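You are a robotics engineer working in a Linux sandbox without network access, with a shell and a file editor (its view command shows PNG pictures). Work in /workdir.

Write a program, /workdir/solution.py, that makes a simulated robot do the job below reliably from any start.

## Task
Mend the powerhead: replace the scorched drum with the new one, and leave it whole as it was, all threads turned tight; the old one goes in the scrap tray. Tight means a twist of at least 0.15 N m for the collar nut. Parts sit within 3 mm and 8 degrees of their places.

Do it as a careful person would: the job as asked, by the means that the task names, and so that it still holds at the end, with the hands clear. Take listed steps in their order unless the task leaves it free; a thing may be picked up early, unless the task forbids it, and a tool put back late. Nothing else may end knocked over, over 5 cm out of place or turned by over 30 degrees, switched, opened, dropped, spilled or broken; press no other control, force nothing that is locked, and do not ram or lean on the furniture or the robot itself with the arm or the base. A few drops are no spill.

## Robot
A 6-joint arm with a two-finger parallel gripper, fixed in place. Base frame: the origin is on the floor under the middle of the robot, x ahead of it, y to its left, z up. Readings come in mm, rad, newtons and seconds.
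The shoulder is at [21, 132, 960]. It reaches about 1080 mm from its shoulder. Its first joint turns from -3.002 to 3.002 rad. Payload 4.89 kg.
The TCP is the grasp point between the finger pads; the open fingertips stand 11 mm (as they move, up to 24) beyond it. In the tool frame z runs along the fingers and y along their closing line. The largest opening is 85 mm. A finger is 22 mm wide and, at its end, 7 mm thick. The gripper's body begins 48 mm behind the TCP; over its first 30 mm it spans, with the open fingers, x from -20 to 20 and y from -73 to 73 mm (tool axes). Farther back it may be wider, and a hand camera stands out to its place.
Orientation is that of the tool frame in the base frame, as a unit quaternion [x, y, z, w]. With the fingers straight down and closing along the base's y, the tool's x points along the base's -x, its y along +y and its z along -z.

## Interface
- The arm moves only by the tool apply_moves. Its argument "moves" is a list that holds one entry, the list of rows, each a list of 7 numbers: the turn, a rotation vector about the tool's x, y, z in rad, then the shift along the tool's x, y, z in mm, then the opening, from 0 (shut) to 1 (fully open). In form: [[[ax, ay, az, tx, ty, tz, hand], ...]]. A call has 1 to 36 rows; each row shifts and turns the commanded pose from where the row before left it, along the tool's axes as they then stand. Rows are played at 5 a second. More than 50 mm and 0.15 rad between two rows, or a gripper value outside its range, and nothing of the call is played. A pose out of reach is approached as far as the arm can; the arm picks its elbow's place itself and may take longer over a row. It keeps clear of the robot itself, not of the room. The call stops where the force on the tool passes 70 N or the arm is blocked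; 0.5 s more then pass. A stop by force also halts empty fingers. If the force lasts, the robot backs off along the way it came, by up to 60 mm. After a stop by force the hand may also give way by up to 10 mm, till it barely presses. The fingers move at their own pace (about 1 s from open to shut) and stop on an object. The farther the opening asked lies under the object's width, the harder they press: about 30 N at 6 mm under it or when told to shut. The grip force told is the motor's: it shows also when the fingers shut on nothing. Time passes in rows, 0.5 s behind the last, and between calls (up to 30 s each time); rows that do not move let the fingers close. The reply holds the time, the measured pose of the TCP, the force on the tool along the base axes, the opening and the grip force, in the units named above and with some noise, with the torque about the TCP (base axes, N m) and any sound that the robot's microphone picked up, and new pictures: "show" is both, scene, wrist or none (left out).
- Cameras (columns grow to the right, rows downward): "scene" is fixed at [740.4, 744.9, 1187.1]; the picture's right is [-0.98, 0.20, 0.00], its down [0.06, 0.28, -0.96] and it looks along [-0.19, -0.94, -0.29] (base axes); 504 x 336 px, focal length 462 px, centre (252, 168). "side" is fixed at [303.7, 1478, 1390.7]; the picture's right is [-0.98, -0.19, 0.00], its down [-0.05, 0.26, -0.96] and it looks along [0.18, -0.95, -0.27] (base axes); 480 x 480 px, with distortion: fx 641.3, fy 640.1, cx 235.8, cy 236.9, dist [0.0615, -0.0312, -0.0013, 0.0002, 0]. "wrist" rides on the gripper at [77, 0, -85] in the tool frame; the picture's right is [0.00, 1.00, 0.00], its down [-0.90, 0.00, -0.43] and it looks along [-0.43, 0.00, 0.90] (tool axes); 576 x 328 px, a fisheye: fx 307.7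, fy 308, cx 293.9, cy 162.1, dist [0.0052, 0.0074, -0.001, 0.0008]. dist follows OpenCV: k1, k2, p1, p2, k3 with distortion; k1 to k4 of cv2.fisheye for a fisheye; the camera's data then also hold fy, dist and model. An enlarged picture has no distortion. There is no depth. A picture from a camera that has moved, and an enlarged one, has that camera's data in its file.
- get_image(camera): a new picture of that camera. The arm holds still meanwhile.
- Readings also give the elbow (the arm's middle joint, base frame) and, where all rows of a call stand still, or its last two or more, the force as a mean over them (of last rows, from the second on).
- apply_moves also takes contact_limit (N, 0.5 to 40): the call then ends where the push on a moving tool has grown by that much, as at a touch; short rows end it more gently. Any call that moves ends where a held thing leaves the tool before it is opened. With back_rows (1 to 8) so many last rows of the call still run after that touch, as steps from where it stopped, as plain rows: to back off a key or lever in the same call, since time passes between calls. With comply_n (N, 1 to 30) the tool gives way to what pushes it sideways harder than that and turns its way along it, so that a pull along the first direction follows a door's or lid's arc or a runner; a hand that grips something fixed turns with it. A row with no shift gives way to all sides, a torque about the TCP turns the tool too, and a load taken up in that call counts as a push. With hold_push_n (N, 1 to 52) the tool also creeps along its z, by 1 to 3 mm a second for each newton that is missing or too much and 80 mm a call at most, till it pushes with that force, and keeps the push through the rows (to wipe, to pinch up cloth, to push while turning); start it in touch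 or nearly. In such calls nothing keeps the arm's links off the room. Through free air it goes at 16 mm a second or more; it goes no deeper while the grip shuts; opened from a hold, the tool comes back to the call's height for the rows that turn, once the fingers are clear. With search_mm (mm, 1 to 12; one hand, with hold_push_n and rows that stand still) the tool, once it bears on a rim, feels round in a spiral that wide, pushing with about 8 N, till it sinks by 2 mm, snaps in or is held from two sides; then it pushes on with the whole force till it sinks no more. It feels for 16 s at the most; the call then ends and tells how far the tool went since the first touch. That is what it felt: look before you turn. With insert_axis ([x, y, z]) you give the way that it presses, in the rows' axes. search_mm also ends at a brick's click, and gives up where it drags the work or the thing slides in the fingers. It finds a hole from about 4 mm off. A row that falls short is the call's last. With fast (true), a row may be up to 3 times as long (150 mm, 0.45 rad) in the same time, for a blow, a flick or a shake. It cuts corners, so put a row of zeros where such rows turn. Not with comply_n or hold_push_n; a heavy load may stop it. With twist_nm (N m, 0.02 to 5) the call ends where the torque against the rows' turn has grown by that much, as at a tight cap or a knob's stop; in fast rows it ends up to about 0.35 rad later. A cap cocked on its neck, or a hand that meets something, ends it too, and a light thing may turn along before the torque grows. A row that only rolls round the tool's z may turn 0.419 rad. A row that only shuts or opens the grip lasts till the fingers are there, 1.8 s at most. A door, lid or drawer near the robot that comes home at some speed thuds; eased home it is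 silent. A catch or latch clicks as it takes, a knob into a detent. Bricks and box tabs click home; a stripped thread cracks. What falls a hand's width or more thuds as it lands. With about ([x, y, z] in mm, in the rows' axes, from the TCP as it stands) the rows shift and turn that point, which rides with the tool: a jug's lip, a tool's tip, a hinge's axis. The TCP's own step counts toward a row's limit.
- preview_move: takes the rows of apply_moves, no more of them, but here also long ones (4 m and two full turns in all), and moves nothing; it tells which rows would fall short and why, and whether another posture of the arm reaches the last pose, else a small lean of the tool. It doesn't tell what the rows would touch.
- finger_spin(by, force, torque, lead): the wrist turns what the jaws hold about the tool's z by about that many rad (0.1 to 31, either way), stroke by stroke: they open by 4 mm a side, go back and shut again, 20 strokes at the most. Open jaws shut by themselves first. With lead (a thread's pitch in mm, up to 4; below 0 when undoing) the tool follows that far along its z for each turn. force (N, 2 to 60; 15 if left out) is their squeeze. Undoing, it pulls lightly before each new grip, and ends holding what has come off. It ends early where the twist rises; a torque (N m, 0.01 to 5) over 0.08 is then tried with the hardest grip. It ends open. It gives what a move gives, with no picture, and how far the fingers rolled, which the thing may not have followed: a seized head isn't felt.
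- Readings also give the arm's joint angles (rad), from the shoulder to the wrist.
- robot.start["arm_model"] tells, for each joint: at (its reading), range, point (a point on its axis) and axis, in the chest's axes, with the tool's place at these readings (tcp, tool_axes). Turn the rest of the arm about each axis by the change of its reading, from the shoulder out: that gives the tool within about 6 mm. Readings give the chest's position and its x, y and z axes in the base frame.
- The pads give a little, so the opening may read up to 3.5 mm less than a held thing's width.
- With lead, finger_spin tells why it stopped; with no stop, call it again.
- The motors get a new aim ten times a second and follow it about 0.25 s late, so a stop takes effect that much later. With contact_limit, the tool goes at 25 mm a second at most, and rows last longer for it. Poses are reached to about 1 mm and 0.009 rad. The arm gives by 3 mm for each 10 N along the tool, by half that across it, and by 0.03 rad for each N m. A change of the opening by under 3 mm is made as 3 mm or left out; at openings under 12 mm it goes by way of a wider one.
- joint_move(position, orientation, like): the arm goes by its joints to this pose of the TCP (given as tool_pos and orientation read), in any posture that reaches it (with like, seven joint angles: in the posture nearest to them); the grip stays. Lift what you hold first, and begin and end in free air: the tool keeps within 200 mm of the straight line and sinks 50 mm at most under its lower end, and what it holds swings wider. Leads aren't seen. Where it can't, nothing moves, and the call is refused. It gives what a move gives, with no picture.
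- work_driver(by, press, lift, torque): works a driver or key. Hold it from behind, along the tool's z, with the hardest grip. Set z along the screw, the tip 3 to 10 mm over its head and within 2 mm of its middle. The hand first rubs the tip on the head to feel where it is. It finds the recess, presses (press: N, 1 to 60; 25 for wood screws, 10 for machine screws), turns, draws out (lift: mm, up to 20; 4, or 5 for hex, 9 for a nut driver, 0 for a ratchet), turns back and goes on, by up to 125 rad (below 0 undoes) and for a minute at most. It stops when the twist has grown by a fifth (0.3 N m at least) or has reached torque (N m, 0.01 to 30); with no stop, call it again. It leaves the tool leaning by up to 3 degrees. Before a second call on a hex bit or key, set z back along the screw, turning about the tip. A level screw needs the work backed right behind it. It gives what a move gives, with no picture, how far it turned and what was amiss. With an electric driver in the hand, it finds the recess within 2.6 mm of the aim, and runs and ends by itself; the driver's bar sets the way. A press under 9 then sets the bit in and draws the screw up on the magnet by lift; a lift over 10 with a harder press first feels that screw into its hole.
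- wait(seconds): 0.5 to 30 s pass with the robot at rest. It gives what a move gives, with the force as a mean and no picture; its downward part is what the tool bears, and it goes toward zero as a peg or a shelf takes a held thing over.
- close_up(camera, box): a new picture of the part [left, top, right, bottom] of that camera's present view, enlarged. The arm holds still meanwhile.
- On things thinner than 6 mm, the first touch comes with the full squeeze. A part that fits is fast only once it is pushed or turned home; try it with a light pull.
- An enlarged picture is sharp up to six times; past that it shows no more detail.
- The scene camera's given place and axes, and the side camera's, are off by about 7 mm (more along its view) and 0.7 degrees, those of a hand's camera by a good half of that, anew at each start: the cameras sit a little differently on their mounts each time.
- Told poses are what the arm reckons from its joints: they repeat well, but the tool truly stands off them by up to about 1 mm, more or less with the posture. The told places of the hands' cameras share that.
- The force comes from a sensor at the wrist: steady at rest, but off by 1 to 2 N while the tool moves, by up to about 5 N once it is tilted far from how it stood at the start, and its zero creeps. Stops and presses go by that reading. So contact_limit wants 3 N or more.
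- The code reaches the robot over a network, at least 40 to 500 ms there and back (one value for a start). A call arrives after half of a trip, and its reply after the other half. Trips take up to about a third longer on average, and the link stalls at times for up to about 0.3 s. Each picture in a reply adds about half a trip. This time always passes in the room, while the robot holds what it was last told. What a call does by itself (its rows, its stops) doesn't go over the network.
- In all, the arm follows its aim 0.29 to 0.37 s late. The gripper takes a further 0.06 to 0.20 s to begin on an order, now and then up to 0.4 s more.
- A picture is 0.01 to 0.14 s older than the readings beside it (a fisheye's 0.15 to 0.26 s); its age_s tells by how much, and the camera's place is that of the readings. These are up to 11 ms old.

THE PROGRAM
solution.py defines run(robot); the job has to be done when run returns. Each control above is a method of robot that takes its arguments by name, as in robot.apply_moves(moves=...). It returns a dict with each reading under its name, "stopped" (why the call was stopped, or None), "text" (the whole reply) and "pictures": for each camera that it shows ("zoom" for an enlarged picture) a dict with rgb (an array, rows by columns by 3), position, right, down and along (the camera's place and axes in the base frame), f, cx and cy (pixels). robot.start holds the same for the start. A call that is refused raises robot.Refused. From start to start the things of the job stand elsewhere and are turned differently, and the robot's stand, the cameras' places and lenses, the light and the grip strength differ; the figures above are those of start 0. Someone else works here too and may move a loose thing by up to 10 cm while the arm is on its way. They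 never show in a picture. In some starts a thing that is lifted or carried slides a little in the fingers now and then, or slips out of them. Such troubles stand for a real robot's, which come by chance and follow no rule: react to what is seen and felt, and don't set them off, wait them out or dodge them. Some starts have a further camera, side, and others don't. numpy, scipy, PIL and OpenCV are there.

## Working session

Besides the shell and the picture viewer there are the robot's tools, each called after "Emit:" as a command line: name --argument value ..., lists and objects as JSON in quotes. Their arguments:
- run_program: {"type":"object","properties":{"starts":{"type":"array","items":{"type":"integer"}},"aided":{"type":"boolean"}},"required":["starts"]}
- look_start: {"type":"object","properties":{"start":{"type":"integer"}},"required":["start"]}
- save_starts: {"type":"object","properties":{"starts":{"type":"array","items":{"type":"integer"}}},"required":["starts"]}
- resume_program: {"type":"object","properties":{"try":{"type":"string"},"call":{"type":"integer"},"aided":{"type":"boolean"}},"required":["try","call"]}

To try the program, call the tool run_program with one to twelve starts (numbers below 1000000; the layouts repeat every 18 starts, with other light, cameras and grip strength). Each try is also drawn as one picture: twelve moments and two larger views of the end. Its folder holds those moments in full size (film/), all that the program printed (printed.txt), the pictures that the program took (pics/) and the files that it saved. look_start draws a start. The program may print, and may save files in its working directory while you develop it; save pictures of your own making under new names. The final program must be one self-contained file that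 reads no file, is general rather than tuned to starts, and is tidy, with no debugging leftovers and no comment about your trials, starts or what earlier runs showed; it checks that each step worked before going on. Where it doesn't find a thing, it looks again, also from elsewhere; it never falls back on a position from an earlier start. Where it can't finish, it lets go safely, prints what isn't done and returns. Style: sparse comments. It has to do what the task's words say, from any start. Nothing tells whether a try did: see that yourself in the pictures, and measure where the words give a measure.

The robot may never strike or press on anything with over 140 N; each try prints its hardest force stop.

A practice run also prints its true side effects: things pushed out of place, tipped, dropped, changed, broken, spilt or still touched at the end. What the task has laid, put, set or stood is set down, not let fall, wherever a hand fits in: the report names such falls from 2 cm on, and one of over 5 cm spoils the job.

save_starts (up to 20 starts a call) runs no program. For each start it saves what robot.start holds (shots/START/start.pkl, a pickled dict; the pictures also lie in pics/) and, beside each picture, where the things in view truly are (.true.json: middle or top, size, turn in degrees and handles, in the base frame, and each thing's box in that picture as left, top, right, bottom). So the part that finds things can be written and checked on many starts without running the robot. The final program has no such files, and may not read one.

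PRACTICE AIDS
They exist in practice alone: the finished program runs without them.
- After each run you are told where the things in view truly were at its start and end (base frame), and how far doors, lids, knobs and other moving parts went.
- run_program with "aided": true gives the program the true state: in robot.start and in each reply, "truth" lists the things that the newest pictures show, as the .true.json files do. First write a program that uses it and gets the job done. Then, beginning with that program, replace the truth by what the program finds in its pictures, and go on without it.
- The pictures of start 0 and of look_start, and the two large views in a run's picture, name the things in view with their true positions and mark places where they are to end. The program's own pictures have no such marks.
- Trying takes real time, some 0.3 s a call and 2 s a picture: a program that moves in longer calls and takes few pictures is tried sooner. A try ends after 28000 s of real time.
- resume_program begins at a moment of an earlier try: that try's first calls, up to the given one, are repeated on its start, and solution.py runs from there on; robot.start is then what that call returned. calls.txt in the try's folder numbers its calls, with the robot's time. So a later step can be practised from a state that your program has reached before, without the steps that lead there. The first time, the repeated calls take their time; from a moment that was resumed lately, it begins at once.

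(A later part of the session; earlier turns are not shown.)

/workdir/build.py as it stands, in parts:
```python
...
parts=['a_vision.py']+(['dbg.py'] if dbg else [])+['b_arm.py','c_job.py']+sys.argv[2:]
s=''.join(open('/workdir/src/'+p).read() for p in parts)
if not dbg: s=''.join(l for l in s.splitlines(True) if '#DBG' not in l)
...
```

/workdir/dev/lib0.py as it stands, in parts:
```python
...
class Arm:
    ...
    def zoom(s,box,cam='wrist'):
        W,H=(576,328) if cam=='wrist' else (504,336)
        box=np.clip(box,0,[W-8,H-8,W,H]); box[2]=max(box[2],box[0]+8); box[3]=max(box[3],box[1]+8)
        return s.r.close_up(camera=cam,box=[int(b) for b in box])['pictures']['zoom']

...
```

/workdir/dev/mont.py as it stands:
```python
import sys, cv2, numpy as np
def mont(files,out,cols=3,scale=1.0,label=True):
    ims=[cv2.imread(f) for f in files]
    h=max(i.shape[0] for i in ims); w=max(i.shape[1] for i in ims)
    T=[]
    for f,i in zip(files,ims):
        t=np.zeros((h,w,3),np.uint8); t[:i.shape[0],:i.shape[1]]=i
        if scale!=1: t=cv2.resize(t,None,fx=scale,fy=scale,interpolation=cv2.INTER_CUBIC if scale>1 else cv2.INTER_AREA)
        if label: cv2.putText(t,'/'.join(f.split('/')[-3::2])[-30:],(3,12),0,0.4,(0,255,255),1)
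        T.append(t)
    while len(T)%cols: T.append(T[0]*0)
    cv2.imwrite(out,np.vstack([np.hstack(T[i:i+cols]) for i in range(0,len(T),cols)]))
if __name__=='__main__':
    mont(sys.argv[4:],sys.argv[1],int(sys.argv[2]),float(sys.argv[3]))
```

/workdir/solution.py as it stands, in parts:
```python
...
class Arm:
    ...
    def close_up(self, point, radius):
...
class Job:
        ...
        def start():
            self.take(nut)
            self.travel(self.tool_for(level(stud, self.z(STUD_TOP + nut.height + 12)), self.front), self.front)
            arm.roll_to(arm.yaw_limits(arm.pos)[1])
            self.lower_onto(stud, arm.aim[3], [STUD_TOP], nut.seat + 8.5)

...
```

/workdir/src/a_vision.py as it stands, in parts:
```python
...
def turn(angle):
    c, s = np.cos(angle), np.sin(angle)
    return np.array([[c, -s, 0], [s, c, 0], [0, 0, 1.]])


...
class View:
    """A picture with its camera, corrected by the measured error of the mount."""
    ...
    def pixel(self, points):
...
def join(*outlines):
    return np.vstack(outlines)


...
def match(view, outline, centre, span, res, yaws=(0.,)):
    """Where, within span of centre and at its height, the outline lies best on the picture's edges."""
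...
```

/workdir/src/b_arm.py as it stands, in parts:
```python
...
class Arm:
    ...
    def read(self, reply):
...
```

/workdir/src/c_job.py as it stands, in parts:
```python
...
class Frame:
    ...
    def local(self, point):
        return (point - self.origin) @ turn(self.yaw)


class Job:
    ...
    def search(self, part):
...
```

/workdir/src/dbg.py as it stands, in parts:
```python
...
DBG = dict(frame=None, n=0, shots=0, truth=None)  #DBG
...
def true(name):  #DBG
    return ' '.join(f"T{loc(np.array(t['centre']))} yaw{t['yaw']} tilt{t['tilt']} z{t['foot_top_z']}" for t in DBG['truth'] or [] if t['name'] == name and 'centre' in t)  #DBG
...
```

```bash
cd /workdir && for s in 4 8 5; do echo ---$s; grep -B5 -A4 -m1 SLIPPED runs/011_start$s/log.txt | sed 's/<step<again//; s/aim=\[[^]]*\]//' | cut -c1-210; done; echo; grep -h '^SLID' runs/011_start*/log.txt | awk '{for(i=1;i<=NF;i++) if($i ~ /^#/) print $(i-2),$(i-1)}' | sort -k2 -n | head -12; grep -h '^set down' runs/011_start*/log.txt | sort -k7 -n | awk '{print $3,$4,substr($7,1,5)}' | tr '\n' ';'
```

```text
---4
  [430.2] settle<take<step n=1  p=[279.7    6.43 754.3 ]  yaw=135.0 f=[-0.4  0.3  0.3] tz=0.04 w=48.5  
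  [431.9] fingers<take<step n=2  p=[279.06   7.06 754.4 ]  yaw=135.0 f=[-0.45 -0.08 -0.19] tz=0.04 w=36.0  
gripped rim sprocket #35: [279.64   7.09 739.04] yaw=224.8 s=0.71 T[279.13   6.42 734.  ] yaw-135.0 tilt0 z[730.0, 739.0]
hold [-0.04 -0.55 15.36] 89.85784708672746
  [433.8] move<travel<lower_onto n=5  p=[280.12   6.15 882.3 ]  yaw=135.0 f=[-0.5 -0.1 -1. ] tz=0.03 w=0.0 stopped in row 4: the held thing left the tool; the commande 
SLIPPED rim sprocket [280.12   6.15 882.3 ]
  [436.4] move<travel<spot n=5  p=[280.33   6.22 789.5 ]  yaw=135.0 f=[ 0.17 -0.49 -0.32] tz=0.06 w=57.6  
spot rim sprocket #36: [279.72   7.42 739.04] yaw=231.3 s=0.81 T[279.12   7.84 734.  ] yaw-129.0 tilt0 z[730.0, 739.0]
  [438.2] move<take<step n=2  p=[279.05   7.48 768.4 ]  yaw=141.2 f=[-0.5 -0.2 -0.2] tz=0.04 w=47.6  
  [439.9] move<take<step n=4 {'contact_limit': 5.0} p=[278.99   7.27 754.5 ]  yaw=141.2 f=[-0.6 -0.3  0.2] tz=0.03 w=47.6  
---8
  [245.3] move<take<step n=5 {'contact_limit': 5.0} p=[ 27.65   0.49 878.6 ]  yaw=224.7 f=[-0.3 -0.1 -0.4] tz=0.01 w=38.3  
  [247.4] fingers<take<step n=2  p=[ 27.79   0.49 878.8 ]  yaw=224.7 f=[-0.15  0.   -0.02] tz=-0.05 w=25.9  
gripped clutch cover #15: [ 12.93   0.72 866.44] yaw=224.5 s=0.76 T[ 46.25   0.19 846.  ] yaw-135.0 tilt0 z[826.0, 866.0]
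hold [-14.83  -0.23  12.41] -0.11994029957057752
  [250.5] move<shift<lift_to n=9 {'contact_limit': 12.0} p=[ 27.51   0.34 914.9 ]  yaw=224.7 f=[-0.2  0.1 -0.7] tz=-0.01 w=0.0 stopped in row 8: the held thing left the tool; the commande 
SLIPPED clutch cover [ 27.51   0.34 914.9 ]
  [253.3] move<travel<spot n=3  p=[ 41.37   0.39 916.5 ]  yaw=224.7 f=[-0.02 -0.31 -0.52] tz=0.01 w=48.1  
spot clutch cover #16: [ 12.47  -0.57 866.44] yaw=225.5 s=0.83 T[ 46.26  -1.22 846.  ] yaw-134.0 tilt0 z[826.0, 866.0]
  [256.1] move<travel<spot n=3  p=[ 26.81  -0.65 915.9 ]  yaw=225.2 f=[-0.24 -0.2  -0.23] tz=0.01 w=48.1  
spot clutch cover #17: [ 12.26  -0.81 866.44] yaw=225.5 s=0.89 T[ 46.26  -1.22 846.  ] yaw-134.0 tilt0 z[826.0, 866.0]
---5
gripped clutch cover #15: [ 12.66   0.43 866.04] yaw=225.2 s=0.74 T[ 46.68  -0.16 846.  ] yaw-135.0 tilt0 z[826.0, 866.0]
hold [-15.06  -0.58  11.87] 0.21594546375134305
  [245.7] move<shift<lift_to n=9 {'contact_limit': 12.0} p=[ 27.37  -0.24 919.8 ]  yaw=225.0 f=[ 0.1  0.5 -2.3] tz=-0.01 w=25.9  
  [247.1] move<travel<set_down n=2  p=[ 27.37  -0.24 933.9 ]  yaw=225.0 f=[ 0.4  0.1 -2.4] tz=-0.01 w=25.9  
  [251.1] move<travel<set_down n=16  p=[543.05  30.2  933.7 ]  yaw=225.2 f=[ 1.   0.7 -0.1] tz=0.0 w=0.0 stopped in row 16: the held thing left the tool; the command {'heard': 'thud'}
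SLIPPED clutch cover [543.05  30.2  933.7 ]
  [253.7] move<travel<spot n=3  p=[556.84  29.86 915.4 ]  yaw=225.2 f=[0.34 0.26 0.29] tz=0.01 w=48.0  
spot clutch cover #16: [558.83  30.2  866.04] yaw=226.0 s=0.31 T[516.18  34.01 740.  ] yaw-134.0 tilt0 z[720.0, 760.0]
  [256.1] move<travel<search n=2  p=[556.49  29.93 950.4 ]  yaw=225.2 f=[ 0.   0.3 -0.4] tz=-0.01 w=85.2  
  [259.9] move<travel<search n=14  p=[543.14   0.01 950.5 ]  yaw=135.2 f=[ 0.18 -0.12 -0.25] tz=0.01 w=85.2  

nut -3.40
nut -3.40
sprocket -3.40
nut -3.00
nut -3.00
nut -2.60
nut -2.60
nut -2.60
nut -2.60
nut -2.60
nut -2.20
nut -2.20
collar nut -2.90;collar nut -1.70;retaining collar -1.5;collar nut -1.39;collar nut -1.29;collar nut -1.19;retaining collar -1.09;collar nut -0.99;retaining collar -0.90;retaining collar -0.90;cup washer -0.80;rim sprocket -0.79;collar nut -0.79;collar nut -0.79;collar nut -0.79;collar nut -0.70;rim sprocket -0.60;rim sprocket -0.60;scorched drum -0.59;rim sprocket -0.59;collar nut -0.50;retaining collar -0.50;rim sprocket -0.49;clutch cover -0.48;collar nut -0.40;rim sprocket -0.40;rim sprocket -0.40;collar nut -0.40;scorched drum -0.39;clutch cover -0.39;collar nut -0.30;collar nut -0.30;retaining collar -0.29;scorched drum -0.29;retaining collar -0.20;scorched drum -0.19;rim sprocket -0.19;scorched drum -0.19;scorched drum -0.19;rim sprocket -0.19;scorched drum -0.19;rim sprocket -0.19;scorched drum -0.19;collar nut -0.09;clutch cover 0.083;retaining collar 0.101;clutch cover 0.127;scorched drum 0.199;retaining collar 0.199;clutch cover 0.269;cup washer 0.297;rim sprocket 0.298;cup washer 0.298;clutch cover 0.362;cup washer 0.399;cup washer 0.400;cup washer 0.401;clutch cover 0.464;cup washer 0.497;collar nut 0.497;clutch cover 0.500;retaining collar 0.501;cup washer 0.502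;cup washer 0.598;retaining collar 0.598;collar nut 0.602;cup washer 0.604;cup washer 0.804;collar nut 0.898;collar nut 1.002;collar nut 1.202;scorched drum 1.858;collar nut 1.901;clutch cover 2.335;clutch cover 4.609;clutch cover 10.40;
```

```bash
cd /workdir && ls runs/011_start5/pics | grep -v json | tr '\n' ' ' | cut -c1-1200; echo; ls runs/011_start7/pics | grep -v json | tail -8;  ls runs/011_start3/pics | grep -v json | tail -12
```

```text
000_scene.png 000_side.png 000_wrist.png 002_wrist.png 013_zoom.png 015_zoom.png 018_zoom.png 020_zoom.png 023_zoom.png 026_zoom.png 032_zoom.png 053_zoom.png 059_zoom.png 067_zoom.png 073_zoom.png 092_zoom.png 097_zoom.png 104_zoom.png 110_zoom.png 114_wrist.png 115_scene.png 117_zoom.png 120_wrist.png 124_zoom.png 128_zoom.png 132_zoom.png 140_zoom.png 146_zoom.png 151_zoom.png 159_zoom.png 167_zoom.png 172_zoom.png 180_zoom.png 185_zoom.png 191_zoom.png 198_zoom.png 204_zoom.png 208_wrist.png 209_scene.png 211_zoom.png 214_wrist.png 216_wrist.png 218_wrist.png 219_wrist.png 220_scene.png 

206_wrist.png
211_zoom.png
218_zoom.png
221_wrist.png
223_wrist.png
226_wrist.png
227_wrist.png
228_scene.png
032_zoom.png
053_zoom.png
058_wrist.png
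059_scene.png
062_zoom.png
066_wrist.png
069_zoom.png
073_wrist.png
076_zoom.png
080_wrist.png
081_wrist.png
082_scene.png
```

```bash
cd /workdir && python3 dev/mont.py /tmp/m.png 2 1.0 runs/011_start5/pics/214_wrist.png runs/011_start5/pics/216_wrist.png runs/011_start5/pics/218_wrist.png runs/011_start3/pics/066_wrist.png runs/011_start7/pics/221_wrist.png runs/011_start5/pics/114_wrist.png; grep -h '^set down clutch' runs/011_start*/log.txt | cut -c1-50 | tr '\n' ';'
```

```text
set down clutch cover off by 0.4641084047508457;set down clutch cover off by 0.26949556110889716;set down clutch cover off by 0.5000763479540637;set down clutch cover off by -0.39155448250994596;set down clutch cover off by 10.407118225556246;set down clutch cover off by 4.609236639605115;set down clutch cover off by 0.12704210599088128;set down clutch cover off by 0.08341022732031433;set down clutch cover off by -0.48312481252071393;set down clutch cover off by 2.3350469069155224;set down clutch cover off by 0.3623563288662126;
```

View /tmp/m.png

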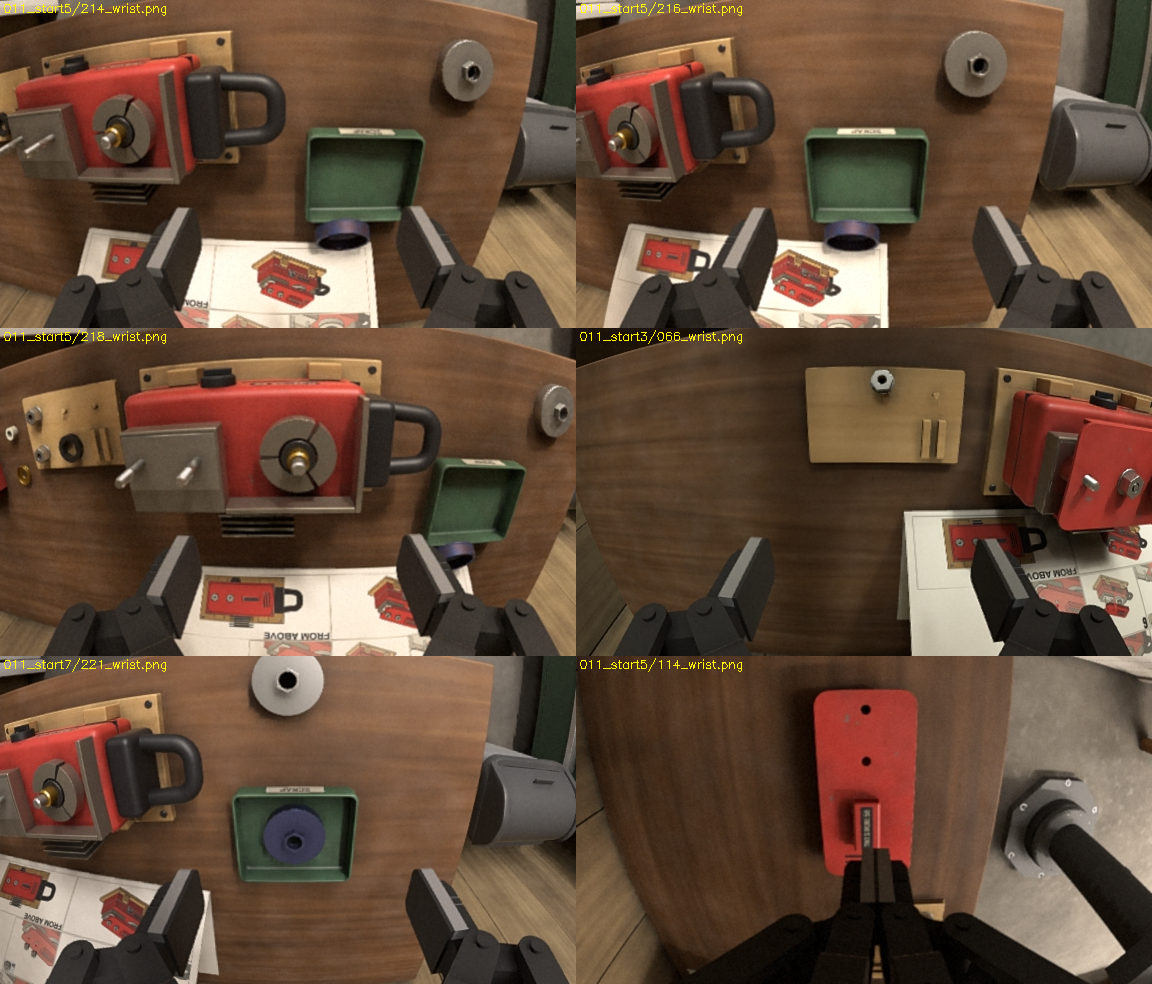

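```bash
cd /workdir && for s in 4 9; do echo ---$s; awk '/^gripped clutch cover/ && !d {p=1} p{print} /^set down clutch/{p=0;d=1}' runs/011_start$s/log.txt | sed 's/<step<again//; s/aim=\[[^]]*\]//' | cut -c1-190; done; grep -h 'inhand clutch\|lowered clutch' runs/011_start{0,1,4,8,10,11}/log.txt | cut -c1-150; grep -n 'left the tool' -h runs/011_start5/calls.txt | head -2 | cut -c1-600
```

```text
---4
gripped clutch cover #15: [ 13.14   0.34 866.04] yaw=224.5 s=0.73 T[ 45.1    0.42 846.  ] yaw-135.0 tilt0 z[826.0, 866.0]
hold [-14.99  -0.59  11.87] -0.5397139269204775
  [242.0] move<shift<lift_to n=9 {'contact_limit': 12.0} p=[ 28.07  -0.43 920.  ]  yaw=225.0 f=[-0.1  0.2 -2.3] tz=0.03 w=26.0  
  [243.3] move<travel<set_down n=2  p=[ 27.85  -0.37 933.9 ]  yaw=225.0 f=[-0.1 -0.1 -3. ] tz=0.04 w=26.0  
  [247.4] move<travel<set_down n=16  p=[542.5   28.12 934.7 ]  yaw=224.7 f=[ 0.   0.1 -2.4] tz=0.03 w=26.0  
  [249.7] move<travel<set_down n=7  p=[542.5   29.81 788.1 ]  yaw=224.6 f=[-0.08 -0.38 -2.55] tz=0.04 w=26.0  
inhand clutch cover 2.26 #16: [529.72  30.13 776.25] yaw=224.0 s=0.59 T[559.04  30.31 749.  ] yaw-136.0 tilt4 z[722.0, 776.0]
SLID clutch cover -1.40 #16: [528.01  30.45 774.85] yaw=224.0 s=0.60 T[559.04  30.31 749.  ] yaw-136.0 tilt4 z[722.0, 776.0]
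  [253.7] move<set_down<step n=8 {'contact_limit': 4.0} p=[541.44  29.6  778.  ]  yaw=224.7 f=[-0.6  0.3 -1.6] tz=0.02 w=26.0 stopped in row 7: the force on the tool changed by as much a 
set down clutch cover off by 4.609236639605115
---9
gripped clutch cover #15: [ 14.29   0.42 865.84] yaw=224.8 s=0.67 T[ 46.68   0.07 846.  ] yaw-135.0 tilt0 z[826.0, 866.0]
hold [-14.01  -0.69  11.45] -0.21701586595523684
  [220.1] move<shift<lift_to n=9 {'contact_limit': 12.0} p=[ 28.36  -0.19 919.2 ]  yaw=225.0 f=[ 0.  -0.5 -2.6] tz=-0.02 w=26.0  
  [221.2] move<travel<set_down n=2  p=[ 28.43  -0.26 933.5 ]  yaw=225.0 f=[-0.2 -0.4 -2.5] tz=-0.02 w=26.0  
  [225.1] move<travel<set_down n=16  p=[541.73  27.43 932.1 ]  yaw=224.6 f=[ 0.1  0.  -2.6] tz=0.0 w=26.0  
  [227.2] move<travel<set_down n=7  p=[541.94  27.93 787.4 ]  yaw=224.6 f=[ 0.07 -0.53 -2.42] tz=0.01 w=26.0  
inhand clutch cover 0.58 #16: [527.31  28.78 776.01] yaw=224.3 s=0.67 T[559.97  28.18 756.  ] yaw-135.0 tilt0 z[736.0, 777.0]
SLID clutch cover 0.20 #16: [527.6   28.76 776.21] yaw=224.3 s=0.68 T[559.97  28.18 756.  ] yaw-135.0 tilt0 z[736.0, 777.0]
  [231.1] move<set_down<step n=9 {'contact_limit': 4.0} p=[541.94  27.93 771.4 ]  yaw=224.6 f=[-0.5 -0.5 -1.7] tz=-0.01 w=26.0 stopped in row 9: the force on the tool changed by as much a 
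set down clutch cover off by 0.3623563288662126
inhand clutch cover 0.49 #16: [527.79  31.39 775.51] yaw=225.4 s=0.73 T[561.62  31.29 755.  ] yaw-135.0 tilt0 z[735.0, 776.0]
inhand clutch cover 0.40 #48: [ 13.98  -1.76 913.48] yaw=225.0 s=0.76 T[ 46.95  -1.48 894.  ] yaw-135.0 tilt0 z[873.0, 914.0]
lowered clutch cover short -0.15290597182422516 xy [-0.26  0.33 -0.15] [ 0.3  0.4 -1.7]
inhand clutch cover 0.41 #16: [527.9   29.47 776.07] yaw=224.7 s=0.71 T[562.3   28.24 756.  ] yaw-135.0 tilt0 z[736.0, 777.0]
inhand clutch cover 0.33 #48: [ 13.01   0.7  914.6 ] yaw=224.8 s=0.73 T[ 47.54  -0.29 894.  ] yaw-135.0 tilt0 z[874.0, 915.0]
lowered clutch cover short -0.04429449893848414 xy [-0.4   0.63 -0.04] [ 0.7  0.  -2. ]
inhand clutch cover 2.26 #16: [529.72  30.13 776.25] yaw=224.0 s=0.59 T[559.04  30.31 749.  ] yaw-136.0 tilt4 z[722.0, 776.0]
inhand clutch cover 0.98 #50: [ 12.41  -0.71 914.83] yaw=224.9 s=0.74 T[ 45.11  -0.99 895.  ] yaw-135.0 tilt1 z[873.0, 916.0]
lowered clutch cover short -0.010191431161842956 xy [ 0.07  0.   -0.01] [-0.5 -0.4 -2.4]
inhand clutch cover 0.27 #19: [527.66  29.69 776.33] yaw=224.5 s=0.72 T[560.94  28.72 753.  ] yaw-135.0 tilt2 z[730.0, 777.0]
inhand clutch cover 0.51 #51: [ 13.81  -0.31 914.33] yaw=225.1 s=0.79 T[ 46.96  -0.51 894.  ] yaw-135.0 tilt0 z[873.0, 915.0]
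lowered clutch cover short -0.40998379587938416 xy [-0.02  0.25 -0.41] [ 0.1  0.3 -2.1]
inhand clutch cover 0.72 #16: [527.18  30.82 776.24] yaw=225.2 s=0.64 T[560.03  30.16 756.  ] yaw-135.0 tilt0 z[736.0, 777.0]
inhand clutch cover 0.53 #48: [ 13.53  -0.4  914.67] yaw=225.0 s=0.64 T[ 45.97  -0.35 895.  ] yaw-135.0 tilt0 z[874.0, 915.0]
lowered clutch cover short 0.8260915665327957 xy [-0.25  0.45  0.83] [ 0.2  0.3 -2.4]
inhand clutch cover 0.50 #16: [528.33  30.16 776.45] yaw=225.0 s=0.69 T[561.75  29.22 757.  ] yaw-135.0 tilt0 z[736.0, 777.0]
inhand clutch cover 0.62 #48: [ 13.05  -0.18 914.45] yaw=224.6 s=0.69 T[ 46.29  -0.24 894.  ] yaw-135.0 tilt0 z[873.0, 915.0]
lowered clutch cover short 0.5342272260754726 xy [0.04 0.79 0.53] [-0.4 -0.7 -1.1]
```

```bash
cd /workdir && cat dev/tools.py | head -50; cat dev/lib0.py | head -20; ls runs/011_start5/pics/218*; cat runs/011_start5/pics/218_wrist.json | cut -c1-600
```

```text
import numpy as np, cv2, json, glob, sys
exec(open('/workdir/dev/lib0.py').read())
def load(f):
    if not f.endswith('.png'): f=glob.glob(f+'*.png')[0]
    c=json.load(open(f[:-4]+'.json'))
    for k in ('position','right','down','along','dist'):
        if k in c: c[k]=np.array(c[k],float)
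    c['rgb']=cv2.imread(f)[...,::-1].copy(); return c
def ortho(c,u0,u1,v0,v1,z,s=4,grid=10):
    uu,vv=np.meshgrid(np.arange(u0,u1,1/s),np.arange(v1,v0,-1/s))
    P=D+uu[...,None]*U+vv[...,None]*V+z*Z
    q=proj(c,P).astype(np.float32)-0.5
    im=cv2.remap(c['rgb'],q[...,0],q[...,1],cv2.INTER_CUBIC)[...,::-1].copy()
    if grid:
        for u in range(int(np.ceil(u0/grid))*grid,int(u1),grid):
            x=int((u-u0)*s); cv2.putText(im,str(u),(x-8,10),0,0.33,(0,255,255),1)
            for v in range(int(np.ceil(v0/grid))*grid,int(v1),grid):
                y=int((v1-v)*s); cv2.drawMarker(im,(x,y),(0,255,0),cv2.MARKER_CROSS,4)
        for v in range(int(np.ceil(v0/grid))*grid,int(v1),grid):
            cv2.putText(im,str(v),(0,int((v1-v)*s)+4),0,0.33,(0,255,255),1)
    return im
import numpy as np, cv2, pickle, json
from scipy.spatial.transform import Rotation as Rot

def down(yaw):
    """Tool straight down, its x (camera side) at heading yaw."""
    c,s=np.cos(yaw),np.sin(yaw)
    return np.array([[c,s,0],[s,-c,0],[0,0,-1.0]])

class Arm:
    def __init__(s,robot):
        s.r=robot; s.take(robot.start); s.sync(); s.hand=min(1,s.last['gripper_width']/85)
    def take(s,rep):
        s.last=rep
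        s.p=np.array(rep['tool_pos'],float); s.R=Rot.from_quat(rep['orientation']).as_matrix()
        s.f=np.array(rep['ft_force']); s.w=rep['gripper_width']
        return rep
    def sync(s): s.cp=s.p.copy(); s.cR=s.R.copy()
    def log(s,tag=''):
        L=s.last
        print(f"[{L['time_s']:.1f}] {tag} L={globals()['L'](s.p)} cmd={globals()['L'](s.cp)} yaw={np.degrees(np.arctan2(s.R[1,0],s.R[0,0])):.1f} z={np.round(s.R[:,2],3)} f={s.f} t={L['torque']} w={s.w} g={L['grip_force']} stop={(L['stopped'] or '')[:70]}", {k:v for k,v in L.items() if k not in ('time_s','tool_pos','orientation','ft_force','torque','gripper_width','grip_force','joint angles','elbow','chest position','chest axes','text','pictures','truth','stopped','arm_model') and not k.startswith(('joints allow','stopped in'))})
runs/011_start5/pics/218_wrist.json
runs/011_start5/pics/218_wrist.png
{"position": [529.2, -401.9, 1034.5], "right": [0.7105, 0.7037, -0.0003], "down": [0.6347, -0.6407, 0.4321], "along": [0.3038, -0.3072, -0.9018], "f": 307.7, "cx": 293.9, "cy": 162.1, "fy": 308.0, "dist": [0.0052, 0.0074, -0.001, 0.0008], "model": "fisheye", "age_s": 0.169}
```

```bash
cd /workdir && cat > dev/o.py <<'E'
"""dev helpers: S = the solution's namespace, ortho views in the powerhead frame"""
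import numpy as np, cv2, json, glob, sys, pickle, os
import types
def sol():
    m=types.ModuleType('S'); sys.modules['S']=m
    src=''.join(open('/workdir/src/'+p).read() for p in sorted(os.listdir('/workdir/src')) if p[1]=='_' and p.endswith('.py'))
    exec(compile(''.join(l if '#DBG' not in l else '\n' for l in src.splitlines(True)),'S','exec'),m.__dict__); return m
S=sol()
def load(f):
    if not f.endswith('.png'): f=glob.glob(f+'*.png')[0]
    c=json.load(open(f[:-4]+'.json'))
    for k in ('position','right','down','along','dist'):
        if k in c: c[k]=np.array(c[k],float)
    c['rgb']=cv2.imread(f)[...,::-1].copy(); return c
def calib(run):
    o,yaw,mount,marks=pickle.load(open(run+'/calib.pkl','rb')); return S.Frame(o,yaw),mount
def ortho(run,name,u0,u1,v0,v1,z,s=4,grid=10):
    F,mount=calib(run); c=load(run+'/pics/'+name); V=S.View(c,mount)
    uu,vv=np.meshgrid(np.arange(u0,u1,1/s),np.arange(v1,v0,-1/s))
    P=F.origin+np.stack([uu,vv,np.full(uu.shape,z)],-1)@S.turn(F.yaw).T
    q=V.pixel(P).astype(np.float32)-0.5
    im=cv2.remap(c['rgb'],q[...,0],q[...,1],cv2.INTER_CUBIC)[...,::-1].copy()
    if grid:
        for u in range(int(np.ceil(u0/grid))*grid,int(u1),grid):
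            x=int((u-u0)*s); cv2.putText(im,str(u),(x-8,10),0,0.33,(0,255,255),1)
            for v in range(int(np.ceil(v0/grid))*grid,int(v1),grid):
                y=int((v1-v)*s); cv2.drawMarker(im,(x,y),(0,255,0),cv2.MARKER_CROSS,4)
        for v in range(int(np.ceil(v0/grid))*grid,int(v1),grid):
            cv2.putText(im,str(v),(0,int((v1-v)*s)+4),0,0.33,(0,255,255),1)
    return im
E
python3 - <<'E'
import sys; sys.path.insert(0,'/workdir/dev')
from o import *
a=ortho('runs/011_start5','218',-160,180,-100,100,106,3,20)
b=ortho('runs/011_start3','066',120,460,-120,100,10,3,20)
cv2.imwrite('/tmp/m.png',np.vstack([a,b]))
E
```

```text
(no output)
```

View /tmp/m.png

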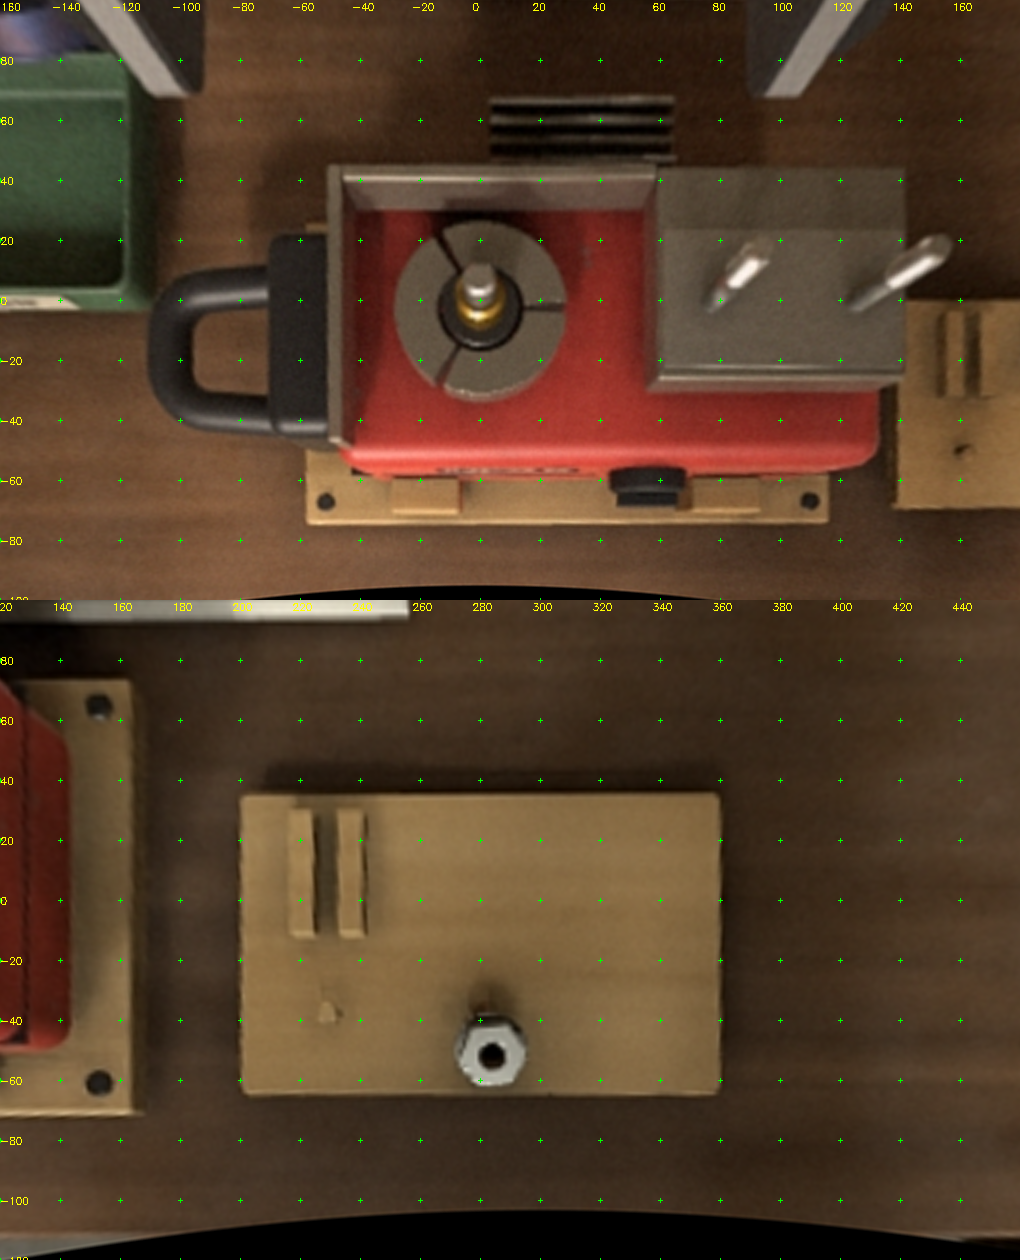

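```bash
cd /workdir && grep -B7 -A9 'inhand collar nut 2.17' runs/011_start0/log.txt | sed 's/<step<again//' | cut -c1-200; python3 - <<'E'
import glob,os
z=sorted(glob.glob('/workdir/runs/011_start0/pics/*zoom.png'))
sel=[z[i-1] for i in (50,51,52,43,44,39,40,31,32,35,36,48)]
os.system('python3 /workdir/dev/mont.py /tmp/m.png 4 0.5 '+' '.join(sel))
E
```

```text
gripped collar nut #51: [333.03  12.02 742.83] yaw=223.2 s=0.52 T[334.7   12.88 737.  ] yaw163.0 tilt0 z[730.0, 743.0] T[334.87 -40.86 736.  ] yaw164.0 tilt0 z[730.0, 743.0]
hold [-0.08  1.13 13.96] 89.99270979741327
  [515.0] move<travel<start n=5  p=[334.    11.61 908.2 ] aim=[333.98  12.12 908.8 ] yaw=133.2 f=[-0.1 -0.6 -0.8] tz=-0.01 w=18.8  
  [517.5] move<travel<start n=9  p=[ 77.99  -0.04 910.2 ] aim=[ 78.16  -0.12 908.8 ] yaw=135.1 f=[ 0.4 -0.7 -0.4] tz=0.01 w=18.8  
  [518.8] move<travel<start n=3  p=[ 78.13   0.11 902.9 ] aim=[ 78.16  -0.12 902.8 ] yaw=135.1 f=[-0.03 -0.3  -0.18] tz=-0.01 w=18.8  
  [521.3] roll_to<start<again n=9  p=[ 78.63  -0.67 902.8 ] aim=[ 78.16  -0.12 902.8 ] yaw=301.1 f=[ 0.1 -0.3 -0.3] tz=-0.04 w=18.8  
  [522.6] move<travel<lower_onto n=3  p=[ 76.15  -0.04 901.6 ] aim=[ 75.94   0.31 900.8 ] yaw=301.0 f=[-0.21 -0.52 -0.35] tz=-0.01 w=18.8  
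inhand collar nut 2.17 #52: [ 75.07  -0.2  887.64] yaw=391.0 s=0.47 T[ 75.94  -0.68 881.  ] yaw-29.0 tilt0 z[875.0, 888.0] T[334.87 -40.86 736.  ] yaw164.0 tilt0 z[730.0, 743.0]
SLID collar nut 1.00 #52: [ 76.38  -0.4  888.64] yaw=391.0 s=0.32 T[ 75.94  -0.68 881.  ] yaw-29.0 tilt0 z[875.0, 888.0] T[334.87 -40.86 736.  ] yaw164.0 tilt0 z[730.0, 743.0]
  [524.0] move<lower_onto<start n=2 {'contact_limit': 6.0} p=[ 76.15  -0.04 893.1 ] aim=[ 75.94   0.31 892.8 ] yaw=301.4 f=[ 0.1 -0.6  0.1] tz=-0.01 w=18.8  
  [524.9] settle<lower_onto<start n=1  p=[ 75.3    1.09 893.1 ] aim=[ 75.94   0.31 892.8 ] yaw=301.4 f=[-0.1 -0.3 -0.4] tz=-0.03 w=18.8  
  [525.8] settle<lower_onto<start n=1  p=[ 76.08   0.03 893.2 ] aim=[ 75.94   0.31 892.8 ] yaw=301.0 f=[-0.2 -0.2  0.1] tz=0.0 w=18.8  
  [527.0] move<lower_onto<start n=5 {'contact_limit': 6.0} p=[ 76.01   0.1  892.9 ] aim=[ 75.94   0.31 883.5 ] yaw=301.0 f=[ 0.1 -1.   0.4] tz=0.0 w=18.8 stopped in row 3: the force on the tool change
lowered collar nut short 5.6019806581875855 xy [ 0.07 -0.21 14.11] [ 0.1 -1.   0.4]
  [528.1] move<shift<lower_onto n=2  p=[ 76.08   0.03 892.9 ] aim=[ 76.1    0.22 892.9 ] yaw=301.0 f=[-0.2 -0.4  0. ] tz=-0.01 w=18.8  
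  [529.3] move<lower_onto<start n=5 {'contact_limit': 6.0} p=[ 76.08   0.03 892.9 ] aim=[ 75.95   0.32 883.5 ] yaw=301.0 f=[-0.1 -0.8  0.7] tz=-0.01 w=18.8 stopped in row 3: the force on the tool chan
lowered collar nut short 5.6019806581875855 xy [ 0.14 -0.28 14.11] [-0.1 -0.8  0.7]
```

View /tmp/m.png

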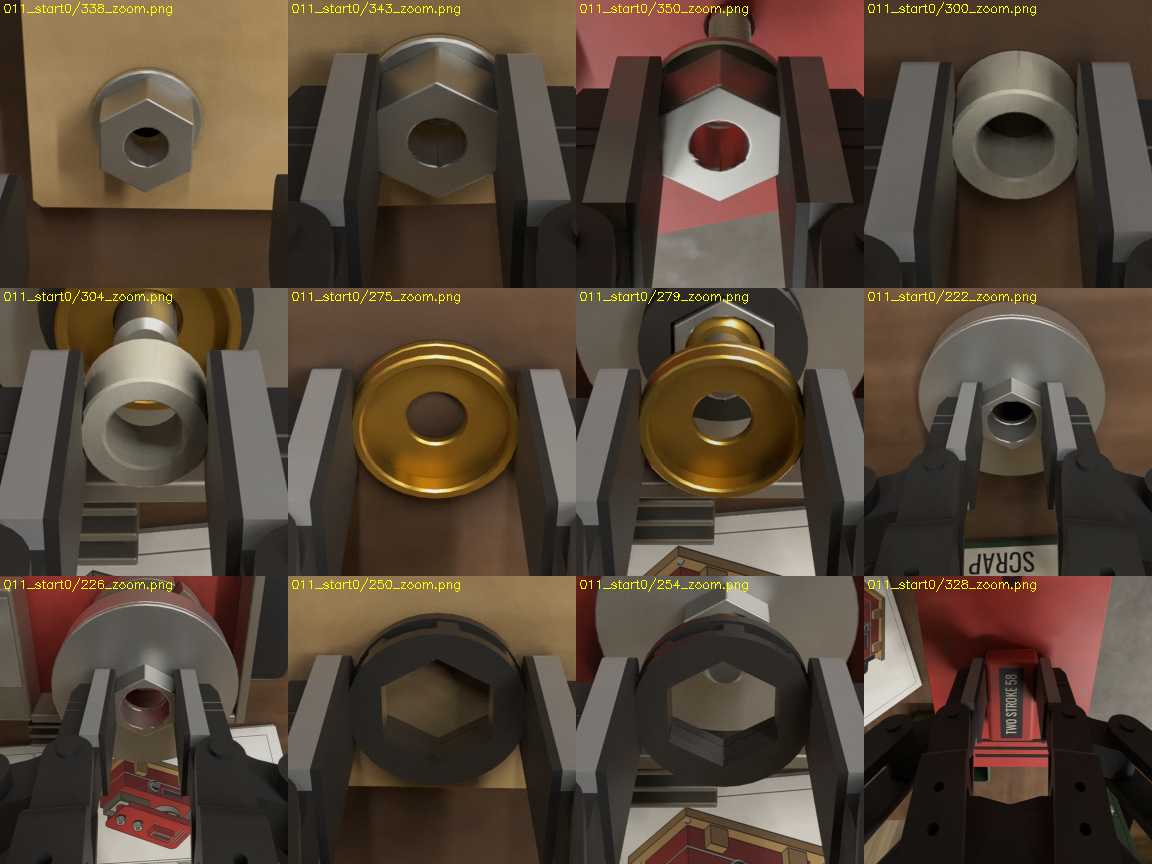

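```bash
cd /workdir && python3 - <<'E'
import sys,re; sys.path.insert(0,'/workdir/dev')
from o import *
np.set_printoptions(suppress=True,precision=2)
run='runs/011_start0'; F,mount=calib(run)
z=sorted(glob.glob(run+'/pics/*zoom.png'))
c0=load(run+'/pics/000_wrist.png')
R0=S.Rot.from_quat([0,1,0,0]).as_matrix()
A0=np.array([c0['right'],c0['down'],c0['along']])
LA=A0@R0; LP=(c0['position']-np.array([418.9,246.7,1093.0]))@R0
print(LP,LA)
last=None
for l in open(run+'/log.txt'):
    m=re.search(r'p=\[([^\]]*)\].*yaw=([-\d.]+) f',l)
    if m and l.startswith('  ['): last=(np.array(m.group(1).split(),float),float(m.group(2)))
    m=re.match(r'(inhand|gripped|spot).* #(\d+):',l)
    if m and int(m.group(2)) in (6,7,8,9,11,12,13,50,51,52,61,62):
        c=load(z[int(m.group(2))-1]); A=np.array([c['right'],c['down'],c['along']])
        R=A.T@LA
        p=c['position']-R@LP
        print(m.group(1),m.group(2),np.append(F.local(p)[:2],p[2]),last,'toolz',np.degrees(R[:2,2]), np.degrees(np.arctan2(R[1,0],R[0,0])))
E
```

```text
[ 76.    0.6 -84.3] [[ 0.    1.   -0.  ]
 [-0.9   0.   -0.43]
 [-0.43  0.    0.9 ]]
spot 6 [124.82  -1.29 915.07] (array([124.94,  -0.17, 915.  ]), 134.9) toolz [-0.22  0.23] 134.89435346627116
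gripped 7 [125.63  -1.46 879.26] (array([125.65,  -0.45, 879.1 ]), 134.8) toolz [-0.11 -0.38] 134.84500359403472
inhand 8 [123.19   0.1  896.91] (array([124.24,  -0.88, 896.5 ]), 296.1) toolz [ 0.24 -0.04] -63.880375728419544
inhand 9 [334.33 -42.16 772.75] (array([334.59, -41.14, 772.6 ]), 134.6) toolz [ 0.02 -0.03] 134.59022702281692
gripped 11 [ 77.83  -0.52 879.03] (array([ 77.78,   0.32, 879.1 ]), 134.5) toolz [-0.01 -0.05] 134.45138908925725
inhand 12 [ 75.99   0.97 897.88] (array([ 77.07,  -0.11, 897.4 ]), 301.2) toolz [0.09 0.03] -58.8540715887819
inhand 13 [335.72  12.09 773.16] (array([335.69,  12.75, 772.9 ]), 134.5) toolz [ 0.12 -0.15] 134.49807614131657
spot 50 [333.94  10.72 792.78] (array([333.86,  11.47, 792.6 ]), 135.7) toolz [-0.1  -0.07] 135.68709276824413
gripped 51 [333.92  11.06 756.86] (array([334.14,  11.89, 756.8 ]), 133.2) toolz [-0.11 -0.06] 133.14047779739252
inhand 52 [ 74.74   1.01 902.02] (array([ 76.15,  -0.04, 901.6 ]), 301.0) toolz [0.02 0.11] -59.03715541112644
gripped 61 [333.36 -42.22 757.6 ] (array([333.46, -41.43, 757.1 ]), 133.5) toolz [ 0.02 -0.09] 133.5053419801431
inhand 62 [123.29   2.32 901.78] (array([124.66,   0.96, 901.6 ]), 296.0) toolz [-0.18  0.23] -63.972206705716786
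```

```bash
cd /workdir && cat > /tmp/x.py <<'E'
import numpy as np, pickle
from scipy.spatial.transform import Rotation as Rot
def run(robot):
    def shot(tag):
        for cam in ('scene','side'):
            pic=robot.start['pictures'][cam]
            r=robot.wait(seconds=0.5)
            R=Rot.from_quat(r['orientation']).as_matrix(); p=np.array(r['tool_pos'])+R@[0,0,-110]
            d=np.array([pic['right'],pic['down'],pic['along']])@(p-pic['position'])
            x=pic['cx']+pic['f']*d[0]/d[2]; y=pic['cy']+pic['f']*d[1]/d[2]; h=170*pic['f']/d[2]
            H,W=pic['rgb'].shape[:2]
            z=robot.close_up(camera=cam,box=[int(max(x-h,0)),int(max(y-h,0)),int(min(x+h,W)),int(min(y+h,H))])
            pickle.dump((z['pictures']['zoom'],r['tool_pos'],R),open(f'{tag}_{cam}.pkl','wb'))
    robot.apply_moves(moves=[[[0,0,0,-20,0,15,0.3]]*8+[[0,0,0,0,0,0,0.3]]*3])
    shot('a')
    robot.apply_moves(moves=[[[0,0,0.3927,0,0,0,0.3]]*4+[[0,0,0,0,0,0,0.3]]*3])
    shot('b')
    robot.apply_moves(moves=[[[0,0,0,0,0,0,1]]*8])
    shot('c')
E
cp solution.py /tmp/solution_v1.py; cp /tmp/x.py solution.py
```

```text
(no output)
```

Emit:
run_program --starts '[0]' --aided true

```text
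start 0: the program ran to its end; ended at 15 s after 15 calls; force stops 0; side effects: none; picture: runs/012_start0/film.png
truly, at the start (base frame, mm): new drum middle [746.0, -3.0, 734.0], turned 161.0 degrees; clutch cover middle [586.0, -241.0, 846.0], turned -135.0 degrees; collar nut middle [564.0, -263.0, 859.0], turned -135.0 degrees; collar nut middle [530.0, -297.0, 859.0], turned -135.0 degrees; scorched drum middle [619.0, -209.0, 821.0], turned -135.0 degrees; scrap tray top [841.0, -113.0, 724.0], turned -135.0 degrees
truly, at the end (base frame, mm): new drum middle [746.0, -3.0, 734.0], turned 161.0 degrees; rim sprocket middle [619.0, -209.0, 829.0], turned -135.0 degrees; clutch cover middle [586.0, -241.0, 846.0], turned -135.0 degrees; collar nut middle [564.0, -263.0, 859.0], turned -135.0 degrees; collar nut middle [530.0, -297.0, 859.0], turned -135.0 degrees; scorched drum middle [619.0, -209.0, 821.0], turned -135.0 degrees; scrap tray top [841.0, -113.0, 724.0], turned -135.0 degrees
```

```bash
cd /workdir && cp /tmp/solution_v1.py solution.py && python3 - <<'E'
import sys; sys.path.insert(0,'/workdir/dev')
from o import *
ims=[]
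for tag,ax in (('a',0),('b',1),('c',1)):
    pic,p,R=pickle.load(open(f'runs/012_start0/{tag}_scene.pkl','rb')); V=S.View(pic)
    s=1.5
    aa,zz=np.meshgrid(np.arange(-120,120,1/s),np.arange(-280,50,1/s))
    P=np.array(p)+aa[...,None]*R[:,ax]+zz[...,None]*R[:,2]
    q=V.pixel(P).astype(np.float32)-0.5
    im=cv2.remap(pic['rgb'][...,::-1].copy(),q[...,0],q[...,1],cv2.INTER_CUBIC)
    im=np.clip(im.astype(float)**0.6*9.2,0,255).astype(np.uint8)
    for a in range(-120,121,20):
        cv2.putText(im,str(a),(int((a+120)*s)-10,10),0,0.3,(0,255,255),1)
        for z in range(-280,50,20): cv2.drawMarker(im,(int((a+120)*s),int((z+280)*s)),(0,255,0),0,3)
    for z in range(-280,50,20): cv2.putText(im,str(z),(0,int((z+280)*s)+4),0,0.3,(0,255,255),1)
    ims.append(im)
cv2.imwrite('/tmp/m.png',np.hstack(ims))
E
```

```text
(no output)
```

View /tmp/m.png

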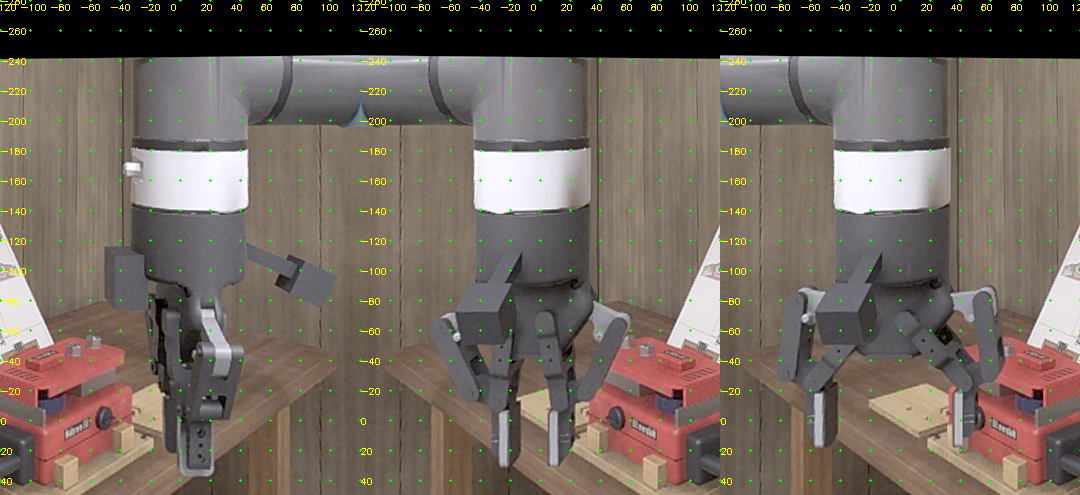

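```bash
cd /workdir && python3 - <<'E'
import json,glob,numpy as np
np.set_printoptions(suppress=True,precision=0)
for s in range(18):
    T={}
    for f in glob.glob(f'shots/{s}/pics/*.true.json'):
        d=json.load(open(f)); d=d if isinstance(d,list) else d.get('things',d)
        for t in d:
            if 'centre' in t: T[t['name']]=t
    o=np.array(T['scorched drum']['centre'] if 'scorched drum' in T else T['rim sprocket']['centre']); c,si=np.cos(np.radians(225)),np.sin(np.radians(225))
    L=lambda p:np.array([(p[0]-o[0])*c+(p[1]-o[1])*si,-(p[0]-o[0])*si+(p[1]-o[1])*c])
    print(s,o[:2],' '.join(f"{n.split()[-1]}{L(t['centre'])}{(t['yaw']+135+180)%360-180:.0f}" for n,t in T.items() if n in('clutch leaflet','scrap tray','clutch parts board','new drum')))
    if 'clutch leaflet' in T: lf=T['clutch leaflet']
print(lf)
E
grep -h -o 'clutch leaflet middle[^;]*' -r runs/*/printed.txt | head -1
python3 - <<'E'
import sys; sys.path.insert(0,'/workdir/dev')
from o import *
B=[(-88,168,-73,73,0,12),(-52,147,-55,55,12,85),(0,78,55,90,20,80),(-51,-45,-46,46,85,106),(-51,60,40,46,85,106),(58,141,-26,45,85,106),(-85,-52,-36,36,30,72),(-139,-85,-35,35,41,59),(200,360,-65,35,0,10),(216,242,-12,31,10,18)]
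def draw(run,name,s,crop,mount=True):
    F,m=calib(run); c=load(run+'/pics/'+name); V=S.View(c,m if mount else np.zeros(6))
    im=cv2.resize(c['rgb'][...,::-1],None,fx=s,fy=s,interpolation=cv2.INTER_CUBIC)
    for b in B:
        for ax in range(3):
            for i in (0,1):
                for j in (0,1):
                    P=np.zeros((12,3)); o=[k for k in range(3) if k!=ax]
                    P[:,ax]=np.linspace(b[2*ax],b[2*ax+1],12); P[:,o[0]]=b[2*o[0]+i]; P[:,o[1]]=b[2*o[1]+j]
                    if ax!=2 and j==0: continue
                    q=V.pixel(F.origin+P@S.turn(F.yaw).T)*s
                    cv2.polylines(im,[(q*16).astype(np.int32)],False,(0,255,0),1,cv2.LINE_AA,4)
    return im[int(crop[1]*s):int(crop[3]*s),int(crop[0]*s):int(crop[2]*s)]
a=draw('runs/011_start5','218',2,(0,0,520,240)); b=draw('runs/011_start5','214',2,(0,0,520,230))
cv2.imwrite('/tmp/m.png',np.vstack([a,b]))
E
```

```text
0 [ 619. -209.] drum[-235.  -56.]-64
1 [ 619. -420.] drum[-218.  -45.]178 board[281. -15.]0
2 [ 689. -279.] drum[-257.  -40.]-178
3 [ 619. -350.] drum[-196.  -83.]157
4 [ 725. -385.] drum[-268.  -35.]32
5 [ 583. -456.] drum[-338.  -41.]-172 board[279. -15.]0
6 [ 689. -350.] drum[-308.  -41.]-177
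7 [ 619. -420.] drum[-218.  -76.]-117
8 [ 619. -279.] drum[-187.  -51.]-66
9 [ 689. -421.] drum[-282.  -40.]-142
10 [ 619. -279.] drum[-173.  -37.]-44 board[281. -15.]0
11 [ 689. -421.] drum[-276.  -42.]-128
12 [ 619. -279.] drum[-233.  -36.]17
13 [ 654. -456.] drum[-225.  -38.]6
14 [ 654. -315.] drum[-279.  -40.]96 board[280. -16.]0
15 [ 654. -315.] drum[-281.  -35.]-52 board[280. -16.]0 leaflet[ 96. 212.]7
16 [ 654. -385.] drum[-293.  -73.]-13
17 [ 513. -385.] drum[-193.  -52.]-50 board[281. -15.]0 leaflet[117. 218.]-5
{'name': 'clutch leaflet', 'centre': [585.0, -622.0, 853.0], 'size': [420.0, 193.0, 265.0], 'yaw': -140.0, 'tilt': 0, 'foot_top_z': [720.0, 985.0], 'box': [132, 35, 264, 196]}
```

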